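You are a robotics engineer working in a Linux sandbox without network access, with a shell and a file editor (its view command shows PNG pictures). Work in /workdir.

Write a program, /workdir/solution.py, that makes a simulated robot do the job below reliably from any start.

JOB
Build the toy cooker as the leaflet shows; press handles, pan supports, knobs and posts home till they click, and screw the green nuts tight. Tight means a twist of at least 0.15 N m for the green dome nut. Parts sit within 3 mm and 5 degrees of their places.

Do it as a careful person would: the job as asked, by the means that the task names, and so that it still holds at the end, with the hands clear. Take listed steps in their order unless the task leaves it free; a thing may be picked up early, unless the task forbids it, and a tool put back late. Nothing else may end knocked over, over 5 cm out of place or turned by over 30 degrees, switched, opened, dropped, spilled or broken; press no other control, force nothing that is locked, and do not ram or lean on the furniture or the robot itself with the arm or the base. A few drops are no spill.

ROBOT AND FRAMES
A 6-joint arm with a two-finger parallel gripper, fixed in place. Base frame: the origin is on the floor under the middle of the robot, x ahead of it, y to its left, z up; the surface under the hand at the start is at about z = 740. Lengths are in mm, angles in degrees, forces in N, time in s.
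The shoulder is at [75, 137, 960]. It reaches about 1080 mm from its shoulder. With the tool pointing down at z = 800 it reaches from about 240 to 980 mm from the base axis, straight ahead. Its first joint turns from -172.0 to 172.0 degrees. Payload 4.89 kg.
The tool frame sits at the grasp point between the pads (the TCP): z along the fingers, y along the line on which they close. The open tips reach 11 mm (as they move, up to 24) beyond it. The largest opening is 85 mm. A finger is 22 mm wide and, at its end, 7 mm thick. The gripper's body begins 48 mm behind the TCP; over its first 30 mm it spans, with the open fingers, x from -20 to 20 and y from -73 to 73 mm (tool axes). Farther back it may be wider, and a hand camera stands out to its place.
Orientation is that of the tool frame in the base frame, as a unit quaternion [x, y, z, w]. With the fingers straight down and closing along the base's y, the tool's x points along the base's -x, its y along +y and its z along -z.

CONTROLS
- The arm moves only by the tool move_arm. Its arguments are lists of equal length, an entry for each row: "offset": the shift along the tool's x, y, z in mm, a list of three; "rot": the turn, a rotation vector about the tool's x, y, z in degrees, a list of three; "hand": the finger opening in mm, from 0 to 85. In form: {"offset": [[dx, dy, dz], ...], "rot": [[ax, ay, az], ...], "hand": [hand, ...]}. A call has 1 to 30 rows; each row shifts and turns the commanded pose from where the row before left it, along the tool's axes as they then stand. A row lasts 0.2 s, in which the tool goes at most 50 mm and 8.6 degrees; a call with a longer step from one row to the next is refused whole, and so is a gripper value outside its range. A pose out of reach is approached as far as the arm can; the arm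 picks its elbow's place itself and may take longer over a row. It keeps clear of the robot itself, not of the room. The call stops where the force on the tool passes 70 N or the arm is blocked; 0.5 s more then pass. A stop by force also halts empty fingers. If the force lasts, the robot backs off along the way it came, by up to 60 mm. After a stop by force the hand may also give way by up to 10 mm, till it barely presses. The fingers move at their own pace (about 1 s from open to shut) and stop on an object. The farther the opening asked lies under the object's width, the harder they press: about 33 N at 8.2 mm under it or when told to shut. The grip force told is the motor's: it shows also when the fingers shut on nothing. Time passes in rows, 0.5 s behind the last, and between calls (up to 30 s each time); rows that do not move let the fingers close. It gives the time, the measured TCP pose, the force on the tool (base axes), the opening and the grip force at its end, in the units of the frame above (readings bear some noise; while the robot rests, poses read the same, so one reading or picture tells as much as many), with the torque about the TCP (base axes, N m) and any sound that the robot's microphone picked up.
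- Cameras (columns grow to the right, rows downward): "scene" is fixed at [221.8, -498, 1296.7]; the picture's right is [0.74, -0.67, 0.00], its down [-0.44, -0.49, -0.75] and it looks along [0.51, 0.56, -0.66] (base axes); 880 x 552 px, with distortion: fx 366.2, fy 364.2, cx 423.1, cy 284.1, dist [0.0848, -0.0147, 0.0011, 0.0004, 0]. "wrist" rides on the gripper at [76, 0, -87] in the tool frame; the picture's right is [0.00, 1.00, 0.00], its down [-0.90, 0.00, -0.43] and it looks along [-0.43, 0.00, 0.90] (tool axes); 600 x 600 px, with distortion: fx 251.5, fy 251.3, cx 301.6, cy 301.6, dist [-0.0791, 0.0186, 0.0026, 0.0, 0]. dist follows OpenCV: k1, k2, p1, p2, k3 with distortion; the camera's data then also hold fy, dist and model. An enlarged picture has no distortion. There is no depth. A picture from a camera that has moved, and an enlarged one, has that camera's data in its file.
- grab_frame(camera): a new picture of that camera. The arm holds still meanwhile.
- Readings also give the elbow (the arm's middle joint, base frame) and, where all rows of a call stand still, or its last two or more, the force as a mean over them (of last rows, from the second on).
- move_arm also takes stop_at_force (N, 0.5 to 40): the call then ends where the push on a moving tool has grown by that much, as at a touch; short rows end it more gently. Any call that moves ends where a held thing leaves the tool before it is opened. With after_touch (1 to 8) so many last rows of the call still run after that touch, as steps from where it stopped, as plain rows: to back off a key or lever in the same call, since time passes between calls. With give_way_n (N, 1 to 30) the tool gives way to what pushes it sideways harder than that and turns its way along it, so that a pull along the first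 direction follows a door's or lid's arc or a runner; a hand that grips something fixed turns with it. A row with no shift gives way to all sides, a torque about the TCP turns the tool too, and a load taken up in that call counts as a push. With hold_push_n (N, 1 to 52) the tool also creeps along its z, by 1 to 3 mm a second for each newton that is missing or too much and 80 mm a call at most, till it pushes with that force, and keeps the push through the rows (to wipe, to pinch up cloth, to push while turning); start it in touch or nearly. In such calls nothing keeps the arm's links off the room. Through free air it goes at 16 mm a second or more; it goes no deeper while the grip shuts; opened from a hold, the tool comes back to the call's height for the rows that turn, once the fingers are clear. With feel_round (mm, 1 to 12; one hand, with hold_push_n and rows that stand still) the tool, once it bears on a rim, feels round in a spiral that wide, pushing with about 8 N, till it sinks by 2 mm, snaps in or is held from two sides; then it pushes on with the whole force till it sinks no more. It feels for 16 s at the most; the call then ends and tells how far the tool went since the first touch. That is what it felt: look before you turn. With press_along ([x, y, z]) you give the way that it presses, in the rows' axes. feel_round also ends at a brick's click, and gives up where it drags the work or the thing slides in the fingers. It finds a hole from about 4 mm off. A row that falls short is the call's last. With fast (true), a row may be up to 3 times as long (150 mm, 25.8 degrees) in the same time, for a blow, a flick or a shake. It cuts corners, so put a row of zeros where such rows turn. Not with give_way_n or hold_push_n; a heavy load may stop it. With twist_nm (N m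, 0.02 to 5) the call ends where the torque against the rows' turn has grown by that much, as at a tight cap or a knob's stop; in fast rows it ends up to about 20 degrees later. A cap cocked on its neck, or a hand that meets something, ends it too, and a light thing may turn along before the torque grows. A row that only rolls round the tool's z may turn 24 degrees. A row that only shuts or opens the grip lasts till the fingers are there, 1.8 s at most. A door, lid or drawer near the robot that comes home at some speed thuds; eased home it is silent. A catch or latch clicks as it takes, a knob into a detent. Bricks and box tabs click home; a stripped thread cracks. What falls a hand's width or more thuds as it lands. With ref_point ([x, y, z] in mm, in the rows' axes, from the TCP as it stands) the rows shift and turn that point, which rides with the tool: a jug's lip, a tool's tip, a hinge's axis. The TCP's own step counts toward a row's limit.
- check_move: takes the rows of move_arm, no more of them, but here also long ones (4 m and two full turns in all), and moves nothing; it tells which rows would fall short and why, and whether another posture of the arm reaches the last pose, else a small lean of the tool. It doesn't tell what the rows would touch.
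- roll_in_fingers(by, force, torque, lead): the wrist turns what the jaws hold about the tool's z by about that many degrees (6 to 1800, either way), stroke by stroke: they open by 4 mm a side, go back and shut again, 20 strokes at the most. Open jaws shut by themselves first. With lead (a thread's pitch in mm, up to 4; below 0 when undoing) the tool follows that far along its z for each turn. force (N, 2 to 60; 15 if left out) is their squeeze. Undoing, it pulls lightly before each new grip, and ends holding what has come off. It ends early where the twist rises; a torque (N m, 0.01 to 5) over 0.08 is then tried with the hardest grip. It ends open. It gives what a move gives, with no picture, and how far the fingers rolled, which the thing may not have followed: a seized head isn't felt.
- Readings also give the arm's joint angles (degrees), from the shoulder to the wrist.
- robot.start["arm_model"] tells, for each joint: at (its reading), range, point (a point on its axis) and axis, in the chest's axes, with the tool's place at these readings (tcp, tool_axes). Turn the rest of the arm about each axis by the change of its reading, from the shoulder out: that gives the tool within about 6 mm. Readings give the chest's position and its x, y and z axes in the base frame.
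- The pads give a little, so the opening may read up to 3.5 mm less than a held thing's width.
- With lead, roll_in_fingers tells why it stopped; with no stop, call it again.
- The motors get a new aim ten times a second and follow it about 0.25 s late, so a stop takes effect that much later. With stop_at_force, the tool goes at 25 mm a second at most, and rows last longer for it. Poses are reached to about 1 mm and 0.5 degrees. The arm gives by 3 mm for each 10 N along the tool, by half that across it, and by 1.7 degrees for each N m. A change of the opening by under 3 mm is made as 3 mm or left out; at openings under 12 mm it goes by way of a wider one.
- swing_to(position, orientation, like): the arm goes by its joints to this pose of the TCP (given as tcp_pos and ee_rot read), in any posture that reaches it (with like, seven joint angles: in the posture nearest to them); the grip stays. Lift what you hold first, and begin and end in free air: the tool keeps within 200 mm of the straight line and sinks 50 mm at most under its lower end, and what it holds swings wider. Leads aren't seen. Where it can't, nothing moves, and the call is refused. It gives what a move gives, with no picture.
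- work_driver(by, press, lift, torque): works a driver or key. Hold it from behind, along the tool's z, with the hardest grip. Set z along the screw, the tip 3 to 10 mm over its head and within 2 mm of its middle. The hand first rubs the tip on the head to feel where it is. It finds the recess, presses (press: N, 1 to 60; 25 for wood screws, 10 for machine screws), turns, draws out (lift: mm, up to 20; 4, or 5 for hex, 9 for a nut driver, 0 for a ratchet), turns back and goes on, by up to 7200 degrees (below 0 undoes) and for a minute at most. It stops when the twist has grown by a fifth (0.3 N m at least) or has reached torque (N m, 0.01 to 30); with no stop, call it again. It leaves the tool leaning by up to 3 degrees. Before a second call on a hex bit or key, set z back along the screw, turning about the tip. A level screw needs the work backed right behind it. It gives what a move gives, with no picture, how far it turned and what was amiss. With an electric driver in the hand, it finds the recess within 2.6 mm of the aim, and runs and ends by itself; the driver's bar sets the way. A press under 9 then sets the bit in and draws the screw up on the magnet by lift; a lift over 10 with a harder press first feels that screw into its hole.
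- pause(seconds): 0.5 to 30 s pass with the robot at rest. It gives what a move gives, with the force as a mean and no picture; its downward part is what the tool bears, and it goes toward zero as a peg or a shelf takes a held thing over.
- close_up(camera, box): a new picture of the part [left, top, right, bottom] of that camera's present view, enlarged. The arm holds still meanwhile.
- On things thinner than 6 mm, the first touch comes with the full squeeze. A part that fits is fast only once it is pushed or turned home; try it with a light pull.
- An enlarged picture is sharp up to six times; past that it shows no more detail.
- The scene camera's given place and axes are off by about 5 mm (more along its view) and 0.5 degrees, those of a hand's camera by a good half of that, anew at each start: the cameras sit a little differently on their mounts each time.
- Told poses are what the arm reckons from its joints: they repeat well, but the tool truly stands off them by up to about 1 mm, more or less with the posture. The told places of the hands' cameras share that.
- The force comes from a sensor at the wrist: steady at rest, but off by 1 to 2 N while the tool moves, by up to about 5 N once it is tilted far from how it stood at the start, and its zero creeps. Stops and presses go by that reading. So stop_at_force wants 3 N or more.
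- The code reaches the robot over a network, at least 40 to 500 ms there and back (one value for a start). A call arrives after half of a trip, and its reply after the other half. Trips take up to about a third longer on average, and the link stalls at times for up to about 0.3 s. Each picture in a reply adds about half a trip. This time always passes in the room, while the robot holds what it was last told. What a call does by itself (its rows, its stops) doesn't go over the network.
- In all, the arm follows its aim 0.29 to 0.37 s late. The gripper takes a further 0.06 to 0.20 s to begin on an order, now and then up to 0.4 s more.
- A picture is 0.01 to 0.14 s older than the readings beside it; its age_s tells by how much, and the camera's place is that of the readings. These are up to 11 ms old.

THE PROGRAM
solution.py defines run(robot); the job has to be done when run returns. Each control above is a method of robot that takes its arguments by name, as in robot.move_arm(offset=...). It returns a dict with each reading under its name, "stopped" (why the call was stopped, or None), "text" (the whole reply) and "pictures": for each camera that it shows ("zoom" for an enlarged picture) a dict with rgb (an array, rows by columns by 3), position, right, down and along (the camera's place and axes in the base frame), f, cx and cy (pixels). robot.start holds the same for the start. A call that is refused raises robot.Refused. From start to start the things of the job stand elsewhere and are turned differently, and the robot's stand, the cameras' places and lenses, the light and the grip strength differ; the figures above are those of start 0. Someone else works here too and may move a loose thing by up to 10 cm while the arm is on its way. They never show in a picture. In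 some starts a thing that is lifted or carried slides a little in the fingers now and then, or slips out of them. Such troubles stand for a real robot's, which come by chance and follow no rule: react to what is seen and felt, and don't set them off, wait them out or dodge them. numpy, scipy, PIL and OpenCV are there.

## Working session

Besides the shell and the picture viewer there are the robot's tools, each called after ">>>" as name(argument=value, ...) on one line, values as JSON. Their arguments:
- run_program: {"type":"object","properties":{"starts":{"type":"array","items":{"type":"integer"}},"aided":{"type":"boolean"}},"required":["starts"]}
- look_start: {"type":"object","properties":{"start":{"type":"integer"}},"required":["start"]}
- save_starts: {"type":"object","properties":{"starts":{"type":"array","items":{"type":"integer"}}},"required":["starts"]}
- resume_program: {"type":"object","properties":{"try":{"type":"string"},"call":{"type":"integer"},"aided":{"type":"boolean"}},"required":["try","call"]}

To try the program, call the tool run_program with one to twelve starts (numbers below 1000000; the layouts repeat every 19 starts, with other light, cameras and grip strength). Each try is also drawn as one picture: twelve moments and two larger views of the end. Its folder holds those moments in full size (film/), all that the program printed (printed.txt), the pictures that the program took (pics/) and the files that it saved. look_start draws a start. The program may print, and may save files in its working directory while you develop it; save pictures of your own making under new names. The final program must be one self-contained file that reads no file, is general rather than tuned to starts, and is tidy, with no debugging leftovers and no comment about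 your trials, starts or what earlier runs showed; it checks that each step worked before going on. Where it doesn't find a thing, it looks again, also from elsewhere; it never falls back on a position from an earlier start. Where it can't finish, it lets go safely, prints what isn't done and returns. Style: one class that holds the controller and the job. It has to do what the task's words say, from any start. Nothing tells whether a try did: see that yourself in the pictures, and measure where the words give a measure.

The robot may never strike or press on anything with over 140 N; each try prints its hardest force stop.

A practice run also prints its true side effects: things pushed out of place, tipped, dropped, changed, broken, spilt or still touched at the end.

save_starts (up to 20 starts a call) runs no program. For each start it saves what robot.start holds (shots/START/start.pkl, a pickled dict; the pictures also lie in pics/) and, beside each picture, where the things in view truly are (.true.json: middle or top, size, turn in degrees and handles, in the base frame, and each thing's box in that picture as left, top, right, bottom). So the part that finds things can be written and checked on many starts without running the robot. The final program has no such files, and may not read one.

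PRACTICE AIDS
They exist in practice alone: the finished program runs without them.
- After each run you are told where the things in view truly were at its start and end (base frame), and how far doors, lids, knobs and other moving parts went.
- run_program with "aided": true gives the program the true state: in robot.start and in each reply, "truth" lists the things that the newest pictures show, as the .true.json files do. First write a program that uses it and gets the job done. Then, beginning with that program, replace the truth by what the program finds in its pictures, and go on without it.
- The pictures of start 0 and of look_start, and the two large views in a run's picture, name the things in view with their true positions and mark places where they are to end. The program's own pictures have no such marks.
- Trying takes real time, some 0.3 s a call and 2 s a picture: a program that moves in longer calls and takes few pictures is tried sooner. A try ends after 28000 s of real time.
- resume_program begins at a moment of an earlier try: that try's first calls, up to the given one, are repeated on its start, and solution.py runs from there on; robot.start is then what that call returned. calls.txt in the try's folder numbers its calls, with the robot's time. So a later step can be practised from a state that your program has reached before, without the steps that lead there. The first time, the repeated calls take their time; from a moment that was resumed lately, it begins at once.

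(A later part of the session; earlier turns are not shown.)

View /workdir/w/a.png

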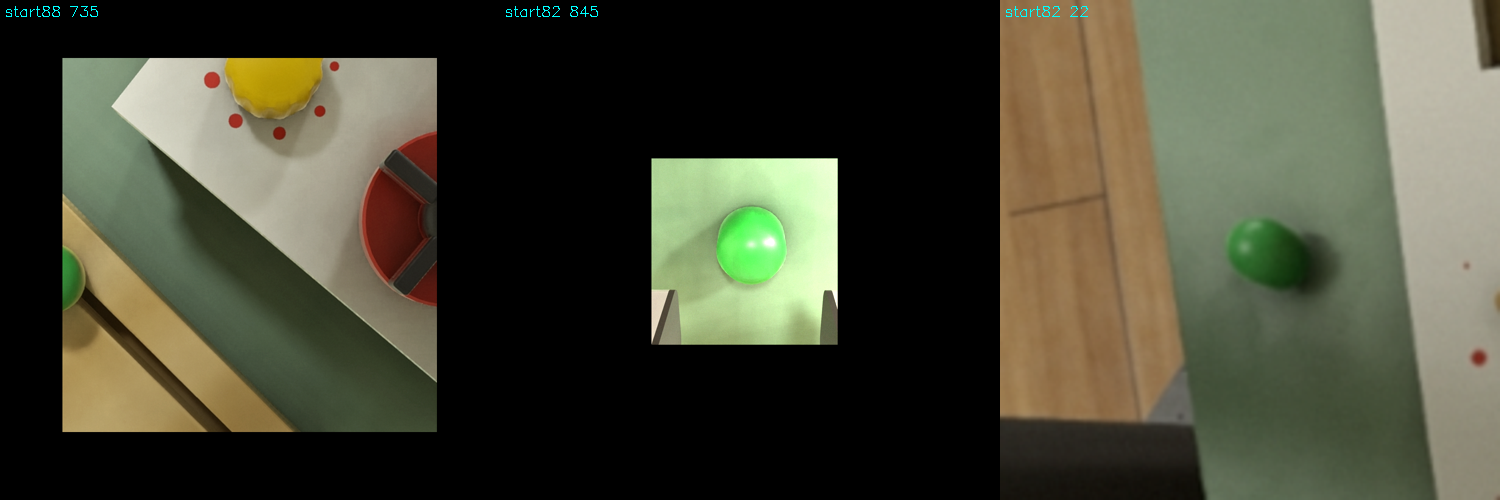

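```bash
cd /workdir; cat src/30_arm*; cat w/t_rescue.py w/ex.py w/ed.py
```

```text
class Setback(Exception):
    """A step did not work as meant; it may work when tried again."""


class CookerBuilder:
    """The controller and the job."""

    def __init__(self, robot):
        self.robot = robot
        self.now = robot.start
        self.aim = self.tool()
        self.opening = 85.0
        self.held = None
        self.clicks = 0
        self.things = []
        self.lost = None
        self.blocked = []
        self.tours = 0
        self.surveyed = False
        self.unsure = False
        self.table = None
        self.table_z = 740.0
        self.table_colour = np.zeros(3, np.float32)
        self.lens = robot.start["pictures"]["wrist"]
        self.mounts = [inverse(self.aim) @ self.told_camera(self.lens)]
        self.mount = self.mounts[0]
        self.mount_error = np.eye(4)
        self.clouds = {}
        self.read_arm_model(robot.start["arm_model"])

    # ------------------------------------------------------------------------------- kinematics

    def read_arm_model(self, model):
        point, axis = np.array(model["point"]), np.array(model["axis"])
        side = axis[1]
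        flat = point - np.outer(point @ side, side)
        self.shoulder = np.array(self.now["chest position"]) + point[0]
        self.side_offset = (point[5] - point[0]) @ side
        self.upper_arm, self.forearm = (np.linalg.norm(flat[b] - flat[a]) for a, b in ((1, 3), (3, 4)))
        self.wrist_length = abs((point[6] - point[4]) @ axis[5])
        self.hand_length = (np.array(model["tcp"]) - point[5]) @ axis[6]
        self.joint_range = np.array(model["range"])[[0, 1, 3, 4, 5, 6]] + [4, -4]
        self.joint_range[2, 0] = 12
        self.joint_range[4] = 25, 155

    def joints_for(self, T, slack=0.0):
        """The six joint angles for a tool pose, or None if it is out of reach."""
        x, z = T[:3, 0], T[:3, 2]
        w = T[:3, 3] - self.hand_length * z - self.shoulder
        if np.hypot(w[0], w[1]) < self.side_offset + 60:
            return None
        base = np.arctan2(w[1], w[0]) - np.arcsin(self.side_offset / np.hypot(w[0], w[1]))
        out = np.array([np.cos(base), np.sin(base), 0])
        side = np.array([-out[1], out[0], 0])
        lean = np.arctan2(z @ out, -z[2])
        back = -np.cos(lean) * out - np.sin(lean) * UP
        c = w + self.wrist_length * back
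        r, h, a, b = c @ out, c[2], self.upper_arm, self.forearm
        bend = (r * r + h * h - a * a - b * b) / (2 * a * b)
        if abs(bend) > 1 + slack / 100:
            return None
        bend = np.clip(bend, -1, 1)
        elbow = np.arccos(bend)
        lift = np.arctan2(r, h) - np.arctan2(b * np.sin(elbow), a + b * bend)
        q = np.degrees([base, lift, elbow, lift + elbow + lean, np.arccos(np.clip(z @ side, -1, 1)),
                        np.arctan2(-T[:3, 1] @ back, x @ back)])
        low, high = self.joint_range.T
        return q if np.all((q >= low - slack) & (q <= high + slack)) else None

    def frames_at(self, q):
        """The poses of the elbow, the first wrist joint and the tool."""
        elbow = pose(*self.shoulder, yaw=q[0], pitch=q[1]) @ pose(z=self.upper_arm, pitch=q[2])
        wrist = elbow @ pose(z=self.forearm, pitch=-q[3])
        tool = (wrist @ pose(self.wrist_length, self.side_offset, roll=90 - q[4]) @ DOWN
                @ pose(z=self.hand_length, yaw=q[5]))
        return elbow, wrist, tool

    # -------------------------------------------------------------------------------- clearance

    FACES = np.r_[lathe([(1, 0)], sides=12), [UP, -UP], lathe([(0.9, 0.436)], sides=4)]

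    @staticmethod
    def cloud(shape, spacing=9.0):
        """Points spread over the solids of a shape."""
        points = []
        for solid in shape:
            c = solid.corners
            c = c[np.random.default_rng(0).permutation(len(c))[:24]]
            a, b = np.triu_indices(len(c), 1)
            t = np.linspace(0, 1, int(np.ptp(c, axis=0).max() / spacing) + 2)[:, None, None]
            p = (c[a] * t + c[b] * (1 - t)).reshape(-1, 3)
            points += [c, p[np.unique(np.floor(p / spacing), axis=0, return_index=True)[1]]]
        return np.concatenate(points)

    def hand_cloud(self, opening):
        key = round(opening)
        if key not in self.clouds:
            hand = hand_shape(key)
            self.clouds[key] = np.r_[self.cloud(hand[:2], 5), self.cloud(hand[2:], 14)]
        return self.clouds[key]

    def part_cloud(self, name):
        if name not in self.clouds:
            self.clouds[name] = self.cloud(KINDS[name].shape)
        return self.clouds[name]

    def others(self, *but):
        return [thing for thing in self.things if not any(thing is other for other in but)]

    def faces(self, name):
        """For each solid of a thing, how far it reaches in each of the directions FACES."""
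        if ("faces", name) not in self.clouds:
            self.clouds["faces", name] = np.array([(s.corners @ self.FACES.T).max(0) for s in bulk(name)])
        return self.clouds["faces", name]

    def gap(self, points, thing, close=False):
        """Each point's distance from a thing, up to FAR. In close work, room over its top counts
        for more, since heights are known best."""
        gaps, faces = np.full(len(points), FAR), self.faces(thing.name)
        heights = carry(inverse(thing.pose), points) @ self.FACES.T
        near = (heights - faces.max(0)).max(1) < FAR
        beyond = heights[near, None] - faces
        if close:
            beyond[..., 12] = self.headroom(beyond[..., 12])
        gaps[near] = np.minimum(beyond.max(2).min(1), FAR)
        return gaps

    @staticmethod
    def headroom(height):
        return np.where(height > 0, 12 * height, height)

    def distance(self, points, ignore=(), close=False):
        """Each point's distance from the nearest thing or wall, up to FAR."""
        nearest = np.full(len(points), FAR)
        if self.table is not None:
            local = carry(inverse(self.table.pose), points)
            nearest = np.minimum(nearest, self.table.half[0] - local[:, 0])
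            nearest = np.minimum(nearest, self.table.half[1] + 70 - abs(local[:, 1]))
        low, high = points.min(0), points.max(0)
        for thing in self.others(*ignore):
            away = np.linalg.norm(thing.pose[:3, 3] - np.clip(thing.pose[:3, 3], low, high))
            if away < KINDS[thing.name].radius + FAR:
                nearest = np.minimum(nearest, self.gap(points, thing, close))
        return nearest

    def clearance(self, T, opening, ignore=(), load=False, close=False):
        """The room round the arm and hand (and its load) at a pose; -inf if out of reach."""
        q = self.joints_for(T)
        if q is None:
            return -np.inf
        hand = carry(T, self.hand_cloud(opening))
        behind = (hand - T[:3, 3]) @ T[:3, 2] < -30
        tips, housings = hand[~behind], hand[behind]
        if load and self.held:
            tips = np.r_[tips, carry(T @ self.held.pose, self.part_cloud(self.held.name))]
        elbow, wrist, _ = self.frames_at(q)
        links = np.r_[carry(T, np.linspace([0, 0, -200], [0, 0, -self.hand_length - 25], 3)),
                      carry(wrist, np.linspace([0, -25, 0], [0, self.side_offset, 0], 5)),
                      carry(wrist, np.linspace([-25, self.side_offset, 0], [70, self.side_offset, 0], 4)),
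                      carry(elbow, np.linspace([0, 7, 90], [0, 7, self.forearm], 16))]
        arm = np.minimum(self.distance(links), links[:, 2] - self.table_z)
        arm = np.where(arm < FAR, arm - np.repeat([WRIST_RADIUS, FOREARM_RADIUS], [12, 16]), FAR)
        return min(self.distance(tips, ignore, close).min(), self.distance(housings, ignore).min(),
                   self.headroom(tips[:, 2].min() - self.table_z),
                   2 * (housings[:, 2].min() - self.table_z), arm.min())

    # ----------------------------------------------------------------------------------- motion

    def tool(self):
        """The tool's pose as last read."""
        T = pose(*self.now["tcp_pos"])
        T[:3, :3] = Rotation.from_quat(self.now["ee_rot"]).as_matrix()
        return T

    def call(self, control, **arguments):
        """Uses a control, listens for clicks and notes when the load is lost."""
        self.now = getattr(self.robot, control)(**arguments)
        self.clicks += "snap" in self.now["text"]
        held = self.held
        if held and ("left the tool" in self.now["text"] or not self.grips(held.hold)):
            self.held, self.aim = None, self.tool()
            self.lost = self.thing(held.name, self.aim @ held.pose)
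            raise Setback(f"the {held.name} slipped out of the fingers")
        return self.now

    def grips(self, hold):
        return self.now["grip_width"] > max(hold.width - 7.5, 1.5)

    def send(self, path, still=2, **options):
        """Goes through the poses of a path, a row each. With options that feel for something, it
        tells whether that stopped it."""
        path = list(path) or [self.aim]
        path += path[-1:] * still
        for first in range(0, len(path), 30):
            batch = path[first:first + 30]
            rows = np.array([untwist(inverse(a) @ b) for a, b in zip([self.aim] + batch, batch)])
            rows = np.round(rows, 5) + 0.0
            self.call("move_arm", offset=rows[:, :3].tolist(), rot=rows[:, 3:].tolist(),
                      hand=[float(self.opening)] * len(rows), **options)
            self.aim = batch[-1]
            if self.now["stopped"] or "hold_push_n" in options:
                self.aim = self.tool()
            if self.now["stopped"] and not options:
                raise Setback("the arm was stopped")
            if self.now["stopped"] or options and "leant on" in self.now["text"]:
                return True
        return False

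    @staticmethod
    def line(A, B, step=40.0):
        v = untwist(inverse(A) @ B)
        n = int(max(np.linalg.norm(v[:3]) / step, np.linalg.norm(v[3:]) / 7.5)) + 1
        return [A @ twist(v * (i + 1) / n) for i in range(n)]

    def move(self, T, step=40.0, **options):
        return self.send(self.line(self.aim, T, step), **options)

    def arc(self, A, B, step):
        """The path on which the joints turn evenly."""
        qa, qb = self.joints_for(A, slack=12), self.joints_for(B, slack=12)
        if qa is None or qb is None:
            raise Setback("a pose is out of reach")
        for n in itertools.count(len(self.line(A, B, step))):
            path = [self.frames_at(qa + (qb - qa) * (i + 1) / n)[2] for i in range(n)]
            gaps = np.array([apart(a, b) for a, b in zip([A] + path, path)])
            if gaps[:, 0].max() <= step + 4 and gaps[:, 1].max() <= 8:
                return path

    def raised(self, T, z, pull=0.0):
        """T at the height z, drawn toward the shoulder by pull or as the reach demands."""
        inward = (self.shoulder - T[:3, 3]) * [1, 1, 0]
        for more in range(0, 240, 15):
            S = shifted(T, (z - T[2, 3]) * UP + (pull + more) * inward / np.linalg.norm(inward))
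            if self.joints_for(S) is not None:
                break
        return S

    def route(self, A, B, step):
        """A path from A to B over what is in the way. A load is carried low, so that it would not
        fall far; the empty hand goes high."""
        def room(T):
            return self.clearance(T, self.opening, load=True)

        ends = min(room(A), room(B))
        far = np.linalg.norm((A - B)[:2, 3]) > 70
        wanted = 24.0 if far else np.clip(ends - 2, 4, 24)
        lowest = self.table_z + (190 if far and not self.held else 42)
        points = self.hand_cloud(self.opening)
        if self.held:
            points = np.r_[points, carry(self.held.pose, self.part_cloud(self.held.name))]
        across, best, best_room = [A] + self.arc(A, B, step), None, -np.inf
        for pull in (0, 50, 120):
            heights = []
            for T in across:
                floor = max(min(A[2, 3], B[2, 3]), lowest - (points @ T[2, :3]).min())
                rooms = {}
                for z in floor + np.arange(0, 320, 12):
                    rooms[z] = room(self.raised(T, z, pull))
                    if rooms[z] >= wanted:
                        break
                heights.append(max(rooms, key=rooms.get))
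            heights[0], heights[-1] = max(heights[0], A[2, 3]), max(heights[-1], B[2, 3])
            rows = np.arange(len(across))
            slope = 0.9 * step * np.maximum(abs(rows - rows[:, None]) - (3 if far else 1), 0)
            stops = [self.raised(T, z, pull) for T, z in zip(across, (heights - slope).max(1))]
            path = [T for a, b in zip([A] + stops, stops + [B]) if max(apart(a, b)) > 0.01
                    for T in self.line(a, b, 48)]
            least = min(map(room, path), default=ends)
            if least > best_room:
                best, best_room = path, least
            if least >= min(ends - 3, wanted - 8):
                break
        if best_room < min(ends - 3, 4):
            raise Setback("no free way for the arm")
        return best

    def descend(self, path):
        """Goes down a path slowly, so as to stop at a touch."""
        if self.send(path, still=3, stop_at_force=10):
            self.move(shifted(self.aim, 15 * UP))
            raise Setback("something is in the way")

    def lower(self, T):
        self.descend(self.line(self.aim, T))

    def travel(self, T):
        """Goes to a pose in free air."""
        if apart(self.aim, self.tool())[0] > 2:
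            self.aim = self.tool()
        path = self.route(self.aim, T, 30.0 if self.held else 40.0)
        steps = np.diff([S[:3, 3] for S in [self.aim] + path], axis=0)
        steep = -steps[:, 2] > np.linalg.norm(steps[:, :2], axis=1) + 2
        level = len(path) - np.argmin(np.r_[steep[::-1], False])
        if level:
            self.send(path[:level], still=3 * (level == len(path)))
        if level < len(path):
            self.descend(path[level:])

    def trim(self, T, within=0.5, lever=30.0):
        """Corrects the aim till the tool, and what lies a lever's length from it, reads as being
        where the pose T has it."""
        for _ in range(7):
            miss = untwist(shifted(self.tool(), -T[:3, 3]) @ inverse(shifted(T, -T[:3, 3])))
            swing = lever * np.radians(abs(miss[5]))
            if np.linalg.norm(miss[:3] * [1, 1, 0.3]) + swing / 2 < within and max(abs(miss[3:])) < within:
                break
            error = untwist(inverse(self.tool()) @ T)
            self.move(self.aim @ twist(error * (1.0 if np.linalg.norm(error[:3]) > 1.5 else 0.6)))

    def set_fingers(self, opening):
        self.opening = float(np.clip(opening, 0, 85))
        self.send([], still=3)
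        for _ in range(4):
            before = self.now["grip_width"]
            if abs(before - self.opening) < 1.5:
                break
            self.send([], still=1)
            if abs(self.now["grip_width"] - before) < 0.3:
                break
__name__='x'; exec(open('w/rec.py').read())
b=make(0)
CASES=sys.argv[1:] or '017_start10:238 017_start10:463 017_start3:252 017_start3:281 017_start3:508 017_start7:153 017_start7:379 017_start9:488 017_start5:56 017_start5:405'.split()
for a in CASES:
    run,call=a.split(':')
    r=[r for r in records(run) if str(r['call'])==call and r['tag']=='examine'][-1]
    unpack(b,r['state']); t=b.thing(r['name'],r['after']); b.things.append(t); name=t.name
    base=b.footing(t)
    if base[2,2]>.99 and abs(base[2,3]-b.table_z)<3: t.pose=pose(*base[:2,3],b.table_z,yaw_of(base))@t.rest.pose
    seat=b.slots(name)[0][1]; out=[]; t0=time.time()
    for k in range(6):
        p=b.plan(t,seat)
        if p is None:
            out.append(f'NONE({max(b.room_to_take(t,h) for h in cramped([*t.rest.holds,*t.rest.spares])):.1f})'); break
        h=p.hold; out.append(f'[w{h.width} l{h.lean} t{h.turn} c{h.cost:.0f} r{b.room_to_take(t,h):.0f}]'); b.things=b.others(t)
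        if p.layby is None: out.append('seat'); break
        t=b.thing(name,p.layby); b.things.append(t)
        if abs(h.turn)>90: t.pose=pose(*t.pose[:2,3],b.table_z)@t.rest.pose
    print(a,name,*out,round(time.time()-t0),'s',flush=True)
# python3 w/ex.py size cols nviews run:call ... : examine records
__name__='x'; exec(open('w/rec.py').read())
b=make(0); ims=[]; size=int(sys.argv[1]); nv=int(sys.argv[3])
for a in sys.argv[4:]:
    run,call=a.split(':')
    for r in records(run):
        if str(r['call']) in call.split(',') and r['tag']=='examine':
          for v in restore(b,run,r)[:nv]:
            im=overlay(b,v,r['name'],r['after'],size)
            cv2.putText(im,f"{run[4:]} {r['call']} {r['name']}",(4,16),0,.5,(0,255,255),1); ims.append(im)
sheet(ims,int(sys.argv[2]))
import os; os.chdir('/workdir')
def sub(p,a,b):
    p=[f'src/{f}' for f in sorted(os.listdir('src')) if f.startswith(str(p))][0]
    s=open(p).read(); assert s.count(a)==1,(p,a,s.count(a)); open(p,'w').write(s.replace(a,b))
def func(p,name,new):
    """replaces a method"""
    import re
    p=[f'src/{f}' for f in sorted(os.listdir('src')) if f.startswith(str(p))][0]
    s=open(p).read(); m=re.search(r'^(    @staticmethod\n)?    def %s\(.*?(?=^    (def |@|# --)|\Z)'%name,s,re.S|re.M); assert m,name
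    end=m.end()==len(s)
    open(p,'w').write(s[:m.start()]+(new.strip('\n')+('\n' if end else '\n\n') if new else '')+s[m.end():])
```

```bash
cd /workdir; for r in 79 81 83; do grep -E "sink" runs/025_start$r/log.txt | grep -v shows | head -14 | cut -c1-230; echo; done; python3 w/ex.py 370 4 4 025_start79:64 025_start83:64 025_start81:72
```

```text
[0 0] ===== 0 sink
[26 49] sink [0.78, 0.49, 0.49] [([881.0, 4.0], 67, 1.33), ([1130.0, 558.0], 0, 0.49), ([1144.0, -642.0], 90, 0.49)]
[31 80] look sink [ 0.75 -0.95  0.    0.    0.    0.63] share 0.64 284 388
[35 88] grip sink lean 0 skew 0 off [-0.04 -0.   -0.03] width 57.6 force 23.2 [-0.7, -0.1, 3.1]
[39 95] DROPPED late sink [682.06  37.5  830.35]
[54 123] seek sink [(0.51, [1132.0, -658.0, 772.0]), (0.5, [682.0, 37.0, 830.0]), (0.5, [1148.0, 544.0, 772.0]), (0.44, [1158.0, -310.0, 772.0])]
[54 123] examine sink [(0.0, 0, -1.0)]
[64 144] examine sink [(0.37, -178, 0.97), (0.55, 359, 0.99)]
[64 144] found sink [687.88  37.84 773.34] rest 0 tilt 8.1 z 33.0 share 0.47 body False
[64 144] SETBACK no way to take the sink to its seat
[78 170] SETBACK no way to take the sink to its seat
[92 195] SETBACK no way to take the sink to its seat
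[106 221] SETBACK no way to take the sink to its seat

[0 0] ===== 0 sink
[26 51] sink [0.83, 0.33, 0.27] [([775.0, 316.0], 142, 1.53)]
[29 73] look sink [-0.03  0.09  0.    0.    0.   -0.56] share 0.94 372 386
[33 81] grip sink lean 0 skew 0 off [ 0.6   0.   -1.27] width 57.6 force 25.4 [-0.1, 0.5, 1.9]
[36 88] DROPPED carry sink [634.33 -51.81 854.59]
[51 116] seek sink [(0.5, [634.0, -52.0, 855.0]), (0.48, [1084.0, -594.0, 741.0]), (0.43, [1074.0, 608.0, 773.0]), (0.28, [1082.0, -644.0, 741.0])]
[59 134] examine sink [(0.16, -670, 0.99)]
[59 134] examine sink [(0.0, 0, 1.0)]
[59 134] examine sink [(0.0, 0, -1.0)]
[59 134] examine sink [(0.0, 0, 1.0)]
[59 134] SETBACK the sink is not in sight
[73 160] seek sink [(0.32, [1086.0, 594.0, 741.0]), (0.28, [1104.0, 356.0, 773.0]), (0.28, [1086.0, -594.0, 741.0])]
[73 160] examine sink [(0.0, 0, 1.0)]
[73 160] examine sink [(0.0, 0, -1.0)]

[0 0] ===== 0 sink
[27 59] sink [0.83, 0.31, 0.3] [([642.0, 300.0], 14, 1.5)]
[30 79] look sink [-0.67 -0.47  0.    0.    0.   -0.3 ] share 0.59 272 392
[34 88] grip sink lean 0 skew 0 off [0.1  0.   0.53] width 57.5 force 28.3 [-0.3, -0.3, 0.2]
[37 94] DROPPED carry sink [709.53   7.49 830.9 ]
[52 125] seek sink [(0.73, [714.0, 158.0, 773.0]), (0.5, [710.0, 7.0, 831.0]), (0.36, [976.0, -760.0, 741.0]), (0.27, [990.0, 450.0, 741.0])]
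[64 164] examine sink [(0.32, -91, -0.99), (0.48, 85, -0.46), (0.43, 62, -0.46), (0.32, -282, 0.76), (0.37, 31, 0.9), (0.35, -106, 0.92), (0.42, -50, -0.99), (0.39, 22, -1.0)]
[64 164] found sink [728.37 168.94 781.58] rest 1 tilt 62.8 z 26.0 share 0.46 None False
[75 198] SETBACK no way to take the sink to its seat
[89 228] SETBACK no way to take the sink to its seat
[103 255] SETBACK no way to take the sink to its seat
[117 283] SETBACK no way to take the sink to its seat
```

View /workdir/w/a.png

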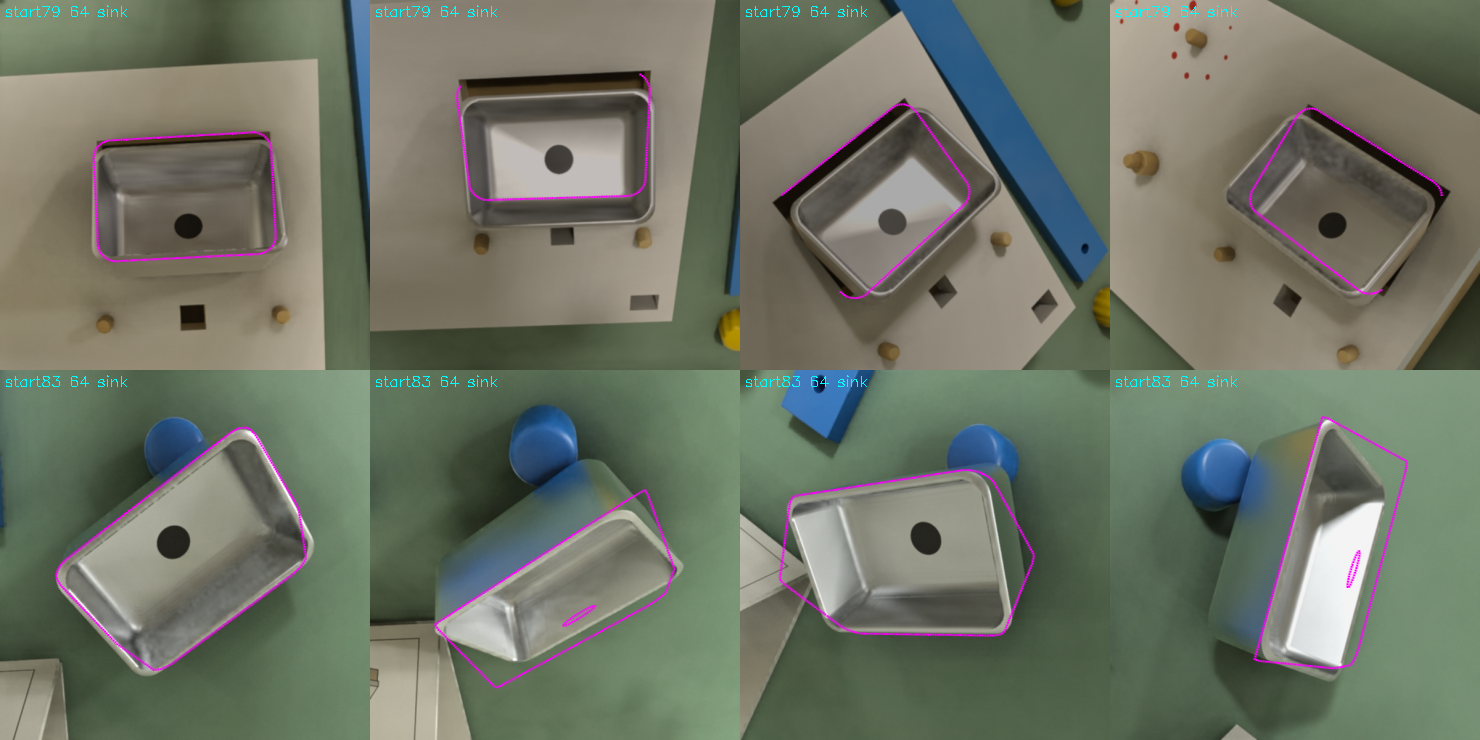

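```bash
cd /workdir; for f in runs/01[6-9]*/log.txt runs/02[0-4]*/log.txt; do grep -B2 -H "slipped out" $f | sed -E 's/runs\///; s/\/log.txt//; s/ +/ /g' | cut -c1-90 | awk '{printf "%s | ", $0} /slipped out/{print ""}' | sed -E 's/\| [0-9]+_start[0-9]+[-:]/| /g; s/-- \| //' | cut -c1-200; done; cat w/bench.py; du -sh runs | cat
```

```text
017_start10-[30 78] grip sink lean 0 skew 0 off [-0.39 -0. -0.15] width 57.5 force 32.9 [- | [32 80] DROPPED sink [668.48 167.3 830.08] | [33 85] SETBACK the sink slipped out of the fingers | 
[117 277] grip red handle lean 0 skew 0 off [-0.36 -0. 0.24] width 23.5 force  | [119 280] DROPPED red handle [ 576.6 -419.11 854.08] | [120 285] SETBACK the red handle slipped out of the fingers | 
[201 480] grip blue handle lean 0 skew 0 off [-0.45 0. -0.26] width 24.0 force | [204 486] DROPPED blue handle [750.82 -67.65 861.96] | [205 491] SETBACK the blue handle slipped out of the fingers | 
[308 773] grip ring lean 0 skew 0 off [ 0.34 -0. -1.31] width 54.8 force 39.8  | [310 776] DROPPED ring [922.79 107.36 818.14] | [311 781] SETBACK the ring slipped out of the fingers | 
[358 893] grip ring lean 0 skew 0 off [-0.4 -0. 0.69] width 55.6 force 33.2 [- | [361 899] DROPPED ring [ 762.15 -113.98 890.08] | [362 904] SETBACK the ring slipped out of the fingers | 
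[437 1082] grip support lean 0 skew 0 off [-0.65 0. 0.1 ] width 29.7 force 37. | [440 1088] DROPPED support [ 718.77 -239.4 878.08] | [441 1092] SETBACK the support slipped out of the fingers | 
[537 1349] grip knob lean -28 skew 0 off [ 0.4 0. -0.02] width 30.0 force 39.1 | [539 1352] DROPPED knob [1009.54 284.57 782.15] | [540 1356] SETBACK the knob slipped out of the fingers | 
[738 1787] grip rail lean 0 skew 0 off [0.14 0. 0.15] width 34.0 force 36.6 [- | [741 1794] DROPPED rail [799.13 -76.95 938.08] | [742 1798] SETBACK the rail slipped out of the fingers | 
017_start3-[32 85] grip sink lean 0 skew 0 off [ 0.7 -0. 0.07] width 57.5 force 34.2 [0.2, | [34 87] DROPPED sink [841.33 9.97 842.06] | [35 92] SETBACK the sink slipped out of the fingers | 
[94 222] grip spout lean 0 skew 0 off [-0.14 -0. 0.65] width 18.7 force 37.4 [- | [97 228] DROPPED spout [575. 300. 803.13] | [98 232] SETBACK the spout slipped out of the fingers | 
[216 510] grip red handle lean 0 skew 0 off [0.11 0. 1.45] width 23.5 force 39. | [219 514] DROPPED red handle [ 650.98 -146.04 842.06] | [220 519] SETBACK the red handle slipped out of the fingers | 
[318 778] grip blue handle lean 0 skew 0 off [ 0.41 -0. 0.46] width 23.5 force  | [321 783] DROPPED blue handle [743.53 163.96 878.06] | [322 788] SETBACK the blue handle slipped out of the fingers | 
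[375 910] grip ring lean 0 skew 0 off [0.11 0. 0.51] width 55.1 force 41.8 [0.0 | [378 916] DROPPED ring [747.32 -53.2 890.06] | [379 921] SETBACK the ring slipped out of the fingers | 
[425 1018] grip ring lean 0 skew 0 off [-0.71 -0. 0.01] width 56.1 force 37.5 [ | [428 1022] DROPPED ring [926.95 185.35 830.06] | [429 1026] SETBACK the ring slipped out of the fingers | 
[482 1158] grip support lean 0 skew 0 off [-0.6 0. -0.47] width 29.6 force 37.2 | [485 1163] DROPPED support [ 790.13 -270.18 878.06] | [486 1168] SETBACK the support slipped out of the fingers | 
[605 1415] grip knob lean 0 skew 0 off [-0.13 0. -0.2 ] width 29.9 force 41.8 [ | [607 1417] DROPPED knob [870.65 146.78 830.06] | [608 1422] SETBACK the knob slipped out of the fingers | 
[661 1536] grip post lean 0 skew 0 off [0.46 0. 0.39] width 20.1 force 39.8 [-0 | [664 1542] DROPPED post [798.48 4.97 845.06] | [665 1546] SETBACK the post slipped out of the fingers | 
017_start5-[30 72] grip sink lean 0 skew 0 off [0. 0. 0.13] width 57.6 force 30.0 [-1.8, - | [33 77] DROPPED sink [714.63 54.92 854.6 ] | [34 81] SETBACK the sink slipped out of the fingers | 
[107 234] grip spout lean 45 skew 0.0 off [ 0.23 0. -0.08] width 18.8 force 35. | [110 239] DROPPED spout [ 642.71 -389.98 888.95] | [111 243] SETBACK the spout slipped out of the fingers | 
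[195 419] grip blue handle lean 0 skew 0 off [-0.55 -0. -1.69] width 23.6 force | [198 423] DROPPED blue handle [624.57 129.58 830.6 ] | [199 428] SETBACK the blue handle slipped out of the fingers | 
[294 632] grip ring lean 0 skew 0 off [-0.29 0. 0.06] width 55.6 force 31.4 [-0 | [297 636] DROPPED ring [702.3 161.62 830.63] | [298 640] SETBACK the ring slipped out of the fingers | 
[379 809] grip support lean 0 skew 0 off [-0.69 -0. 0.49] width 29.6 force 33.3 | [382 814] DROPPED support [ 819.2 -258.31 866.64] | [383 818] SETBACK the support slipped out of the fingers | 
[477 1043] grip knob lean 0 skew 0 off [0.23 0. 0.76] width 28.8 force 30.1 [-0 | [479 1045] DROPPED knob [562.72 119.65 830.6 ] | [480 1050] SETBACK the knob slipped out of the fingers | 
[548 1195] grip knob lean 0 skew 0 off [0.15 0. 0.36] width 29.6 force 33.5 [-0 | [551 1199] DROPPED knob [827.27 227.35 818.6 ] | [552 1204] SETBACK the knob slipped out of the fingers | 
[690 1503] grip rail lean 0 skew 0 off [ 0.04 -0. -0.27] width 34.0 force 33.4  | [693 1508] DROPPED rail [646.14 67.82 938.6 ] | [694 1512] SETBACK the rail slipped out of the fingers | 
[735 1616] look rail [0.29 0.03 0. 0. 0. 0.02] share 1.00 | [739 1625] grip rail lean 0 skew 0 off [-0.45 -0. 0.92] width 34.0 force 31.9 [ | [741 1629] SETBACK the rail slipped out of the fingers | 
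[830 1956] grip nut lean 0 skew 0 off [ 0.35 -0. -0.58] width 25.2 force 31.5 [ | [833 1964] DROPPED nut [762.1 28.68 938.6 ] | [834 1969] SETBACK the nut slipped out of the fingers | 
017_start6-[30 77] grip sink lean 0 skew 0 off [ 0.1 0. -0.23] width 58.0 force 24.0 [0.7, | [33 82] DROPPED sink [565.48 139.15 842.25] | [34 87] SETBACK the sink slipped out of the fingers | 
[104 234] grip spout lean 0 skew 0 off [-0.94 -0. 0.05] width 20.4 force 30.3 [ | [107 238] DROPPED spout [797.1 14.42 794.32] | [108 243] SETBACK the spout slipped out of the fingers | 
[296 726] grip blue handle lean 0 skew 0 off [ 0.23 0. -0.34] width 24.0 force  | [299 732] DROPPED blue handle [659.68 301.65 830.25] | [300 736] SETBACK the blue handle slipped out of the fingers | 
[616 1400] grip post lean 0 skew 0 off [0.07 0. 0.1 ] width 20.1 force 26.8 [0. | [618 1403] DROPPED post [ 564.87 -195.41 881.25] | [619 1408] SETBACK the post slipped out of the fingers | 
[704 1590] grip rail lean 0 skew 0 off [ 0.14 -0. 0.47] width 34.0 force 27.6 [ | [706 1592] DROPPED rail [581.92 270.28 896.13] | [707 1597] SETBACK the rail slipped out of the fingers | 
[769 1729] grip nut lean 0 skew 0 off [ 0.15 -0. 0.27] width 25.7 force 25.5 [0 | [771 1731] DROPPED nut [460.5 73.19 830.25] | [772 1736] SETBACK the nut slipped out of the fingers | 
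017_start7-[31 74] grip sink lean 0 skew 0 off [-0.38 -0. -0.25] width 57.9 force 28.7 [-0 | [34 79] DROPPED sink [703.9 97.96 830.28] | [35 83] SETBACK the sink slipped out of the fingers | 
[127 274] grip red handle lean 0 skew 0 off [-0.7 0. -0.36] width 23.7 force 32 | [130 281] DROPPED red handle [ 611.71 -304.01 866.28] | [131 285] SETBACK the red handle slipped out of the fingers | 
[201 434] grip blue handle lean 0 skew 0 off [-0.67 -0. 0.24] width 23.1 force  | [203 437] DROPPED blue handle [693.04 85.87 830.28] | [204 442] SETBACK the blue handle slipped out of the fingers | 
[281 622] grip ring lean 0 skew 0 off [-0.36 -0. -1.11] width 55.2 force 35.2 [ | [283 624] DROPPED ring [493.76 82.96 830.28] | [284 629] SETBACK the ring slipped out of the fingers | 
[353 772] grip support lean 0 skew 0 off [-0.37 -0. -0.09] width 29.7 force 31. | [356 777] DROPPED support [ 686.6 -310.6 890.28] | [357 781] SETBACK the support slipped out of the fingers | 
[480 1027] grip knob lean 0 skew 0 off [-0.29 -0. 1.08] width 28.8 force 29.7 [ | [483 1032] DROPPED knob [637. -32.73 842.28] | [484 1036] SETBACK the knob slipped out of the fingers | 
[554 1173] grip post lean 0 skew 0 off [-0.44 0. 0.77] width 20.1 force 32.4 [0 | [556 1176] DROPPED post [ 454.38 -360.13 881.28] | [557 1180] SETBACK the post slipped out of the fingers | 
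[760 1567] grip rail lean 0 skew 0 off [-0.7 -0. -0.35] width 33.9 force 33.1 [ | [763 1572] DROPPED rail [563.95 -73.65 938.28] | [764 1576] SETBACK the rail slipped out of the fingers | 
[816 1684] grip nut lean 0 skew 0 off [0.47 0. 0.34] width 25.2 force 29.9 [1.1 | [819 1689] DROPPED nut [ 564.17 -324.31 938.28] | [820 1693] SETBACK the nut slipped out of the fingers | 
017_start9-[31 72] grip sink lean 0 skew 0 off [-0.38 0. -0.04] width 57.6 force 26.5 [0.0 | [34 76] DROPPED sink [772.15 207.84 842.67] | [35 80] SETBACK the sink slipped out of the fingers | 
[81 176] grip spout lean 45 skew 0.0 off [-0.31 -0. 0.7 ] width 18.8 force 28.7 | [84 181] DROPPED spout [ 629.12 -219.04 903.34] | [85 185] SETBACK the spout slipped out of the fingers | 
[225 472] grip ring lean 0 skew 0 off [-0.67 0. -0.6 ] width 55.6 force 28.3 [- | [228 477] DROPPED ring [777.64 17.01 854.67] | [229 481] SETBACK the ring slipped out of the fingers | 
[280 593] look ring [-0.29 0.12 0. 0. 0. 1.24] share 0.99 | [284 601] grip ring lean 0 skew 0 off [-0.2 0. 0.1] width 55.2 force 27.0 [-1.1 | [286 609] SETBACK the ring slipped out of the fingers | 
[314 670] grip support lean -12 skew 0 off [ 0.83 -0. 0.91] width 58.0 force 31 | [317 674] DROPPED support [ 870.36 -408.73 782.69] | [318 678] SETBACK the support slipped out of the fingers | 
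[379 806] grip support lean 0 skew 0 off [-0.12 0. 0.82] width 29.6 force 29.8  | [381 808] DROPPED support [ 794.42 -348.39 866.67] | [382 813] SETBACK the support slipped out of the fingers | 
[462 971] grip knob lean 0 skew 0 off [ 0.6 0. -0.3] width 30.0 force 29.5 [0.1 | [465 976] DROPPED knob [761.39 38.32 854.67] | [466 980] SETBACK the knob slipped out of the fingers | 
[560 1185] grip post lean 0 skew 0 off [ 0.19 0. -1.02] width 20.0 force 29.3 [ | [563 1189] DROPPED post [ 806.6 -126.94 881.67] | [564 1193] SETBACK the post slipped out of the fingers | 
018_start24-[355 810] look rail [ 0.37 0. 0. 0. 0. -0.02] share 0.91 | [359 819] grip rail lean 0 skew 0 off [ 0.46 -0. -0.08] width 34.0 force 29.6  | [361 824] SETBACK the rail slipped out of the fi
018_start25-[162 357] look ring [-0.63 -0.09 0. 0. 0. 0.75] share 0.99 | [166 366] grip ring lean 0 skew 0 off [ 0.61 -0. -0.74] width 55.6 force 21.3  | [168 370] SETBACK the ring slipped out of the 
018_start26-[139 314] look ring [-0.92 0.2 0. 0. 0. -3.1 ] share 1.00 | [143 322] grip ring lean 0 skew 0 off [-0.33 0. -1.55] width 56.0 force 24.6 [ | [145 327] SETBACK the ring slipped out of the f
[219 499] load support (array([ 1.1, 0.1, 1.8, -0. , 0.1, -0. ]), 0.8, 199, 25 | [220 499] body [-0.14 -0.07 -0.13 0. 0. 0.04] share 0.98 | [221 502] SETBACK the support slipped out of the fingers | 
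018_start29-[131 352] look ring [ 0.61 -0.09 0. 0. 0. 0.78] share 1.00 | [135 362] grip ring lean 0 skew 0 off [ 0.4 0. -0.12] width 55.1 force 31.8 [- | [137 370] SETBACK the ring slipped out of the 
019_start51-[227 503] look support [ 1. 1.08 0. -0. 0. 0.14] share 0.97 343 363 | [231 511] grip support lean 0 skew 0 off [ 0.29 -0. -0.14] width 29.5 force 26 | [233 517] SETBACK the support slipped
[361 799] look knob [-0.49 -0.14 0. 0. 0. 0.08] share 1.00 209 209 | [365 807] grip knob lean 0 skew 0 off [-0.63 0. 1.13] width 29.3 force 24.2 [- | [366 809] SETBACK the knob slipped out of the fing
020_start62-[318 725] load post [-2.2 0.8 8.5 -0.5 -2.3 0.2] 0.39 29 165 | [319 725] body [-0.03 0.12 -0.03 0. 0. 0.01] share 0.04 | [322 730] SETBACK the post slipped out of the fingers | 
020_start63-[63 142] look spout [ 2.48 0.91 -0. -0. 0. -0.98] share 0.62 101 325 | [67 150] grip spout lean -36 skew 0.0 off [-0.19 -0. -0.79] width 18.9 force 3 | [68 152] SETBACK the spout slipped o
020_start71-[182 429] look ring [-0.1 -0.27 0. 0. 0. -0.02] share 0.99 359 363 | [186 438] grip ring lean 0 skew 0 off [0.58 0. 0.36] width 54.7 force 20.6 [0. | [188 445] SETBACK the ring slipped out
021_start76-[134 297] look ring [ 0.3 0.8 0. 0. 0. -0.02] share 1.00 360 360 | [138 305] grip ring lean 0 skew 0 off [-0.15 -0. -0.13] width 56.0 force 28.7  | [141 315] SETBACK the ring slipped out o
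[170 376] grip ring lean 0 skew 0 off [ 0.21 0. -0.41] width 56.0 force 28.5 [ | [174 382] DROPPED ring [643.03 -95.37 843.14] | [175 387] SETBACK the ring slipped out of the fingers | 
[313 680] look knob [ 0.12 0.67 0. 0. 0. -1.09] share 0.98 214 218 | [317 689] grip knob lean 0 skew 0 off [-0.76 0. 0.16] width 29.7 force 28.2 [- | [320 695] SETBACK the knob slipped out of the fing
021_start87-[113 255] look blue handle [0.35 0.42 0. 0. 0. 0.66] share 1.00 175 175 | [117 263] grip blue handle lean 0 skew 0 off [0.38 0. 0.15] width 24.0 force 3 | [120 270] SETBACK the blue handle
021_start92-[473 1046] look rail [0.98 0.84 0. 0. 0. 0.02] share 0.97 285 287 | [477 1054] grip rail lean 0 skew 0 off [-0.55 0. 0.54] width 34.0 force 37.0 [ | [480 1060] SETBACK the rail slipped out
# python3 w/bench.py [patch.py] : shares at the right place and with the thing put 25 mm off
__name__='x'; exec(open('w/rec.py').read()); __name__='__main__'
import collections,multiprocessing as mp
cv2.setNumThreads(1)
for p in sys.argv[1:]: exec(open(p).read())
RUNS=[r[5:] for r in sorted(glob.glob('runs/016_*'))]
def job(run):
    b=make(0); out=[]
    for r in records(run):
        if r['tag'] not in('look','load','built','body'): continue
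        v,=restore(b,run,r); ig=own(b,r); n=r['name']; T=r['after']
        ax=b.tool_in(v)@pose(z=15) if r['tag']=='load' else None
        f=b.fit([v],n,T,[1.5,1.5,1,1,1,1.5],(3,1.5,.8),ig,axes=ax)
        w=b.fit([v],n,shifted(T,b.camera(v)[:3,:3]@[9,-11,0]),[1.5,1.5,1,1,1,1.5],(3,1.5,.8),ig,axes=ax)
        out.append((r['tag'],n.split()[-1],f.share,w.share,apart(f.pose,T)[0]))
    return out
R=collections.defaultdict(list)
for o in mp.Pool(6).map(job,RUNS):
    for t,n,*x in o: R[n,t].append(x)
for n in sorted({k[0] for k in R}):
    print(f'{n:8}',*[f"{t} {np.min(x[:,0]):.2f}/{np.median(x[:,0]):.2f} w{np.max(x[:,1]):.2f} d{np.median(x[:,2]):.1f} |" for t in('look','load','built','body') if (n,t) in R for x in [np.array(R[n,t])]])
4.5G	runs
```

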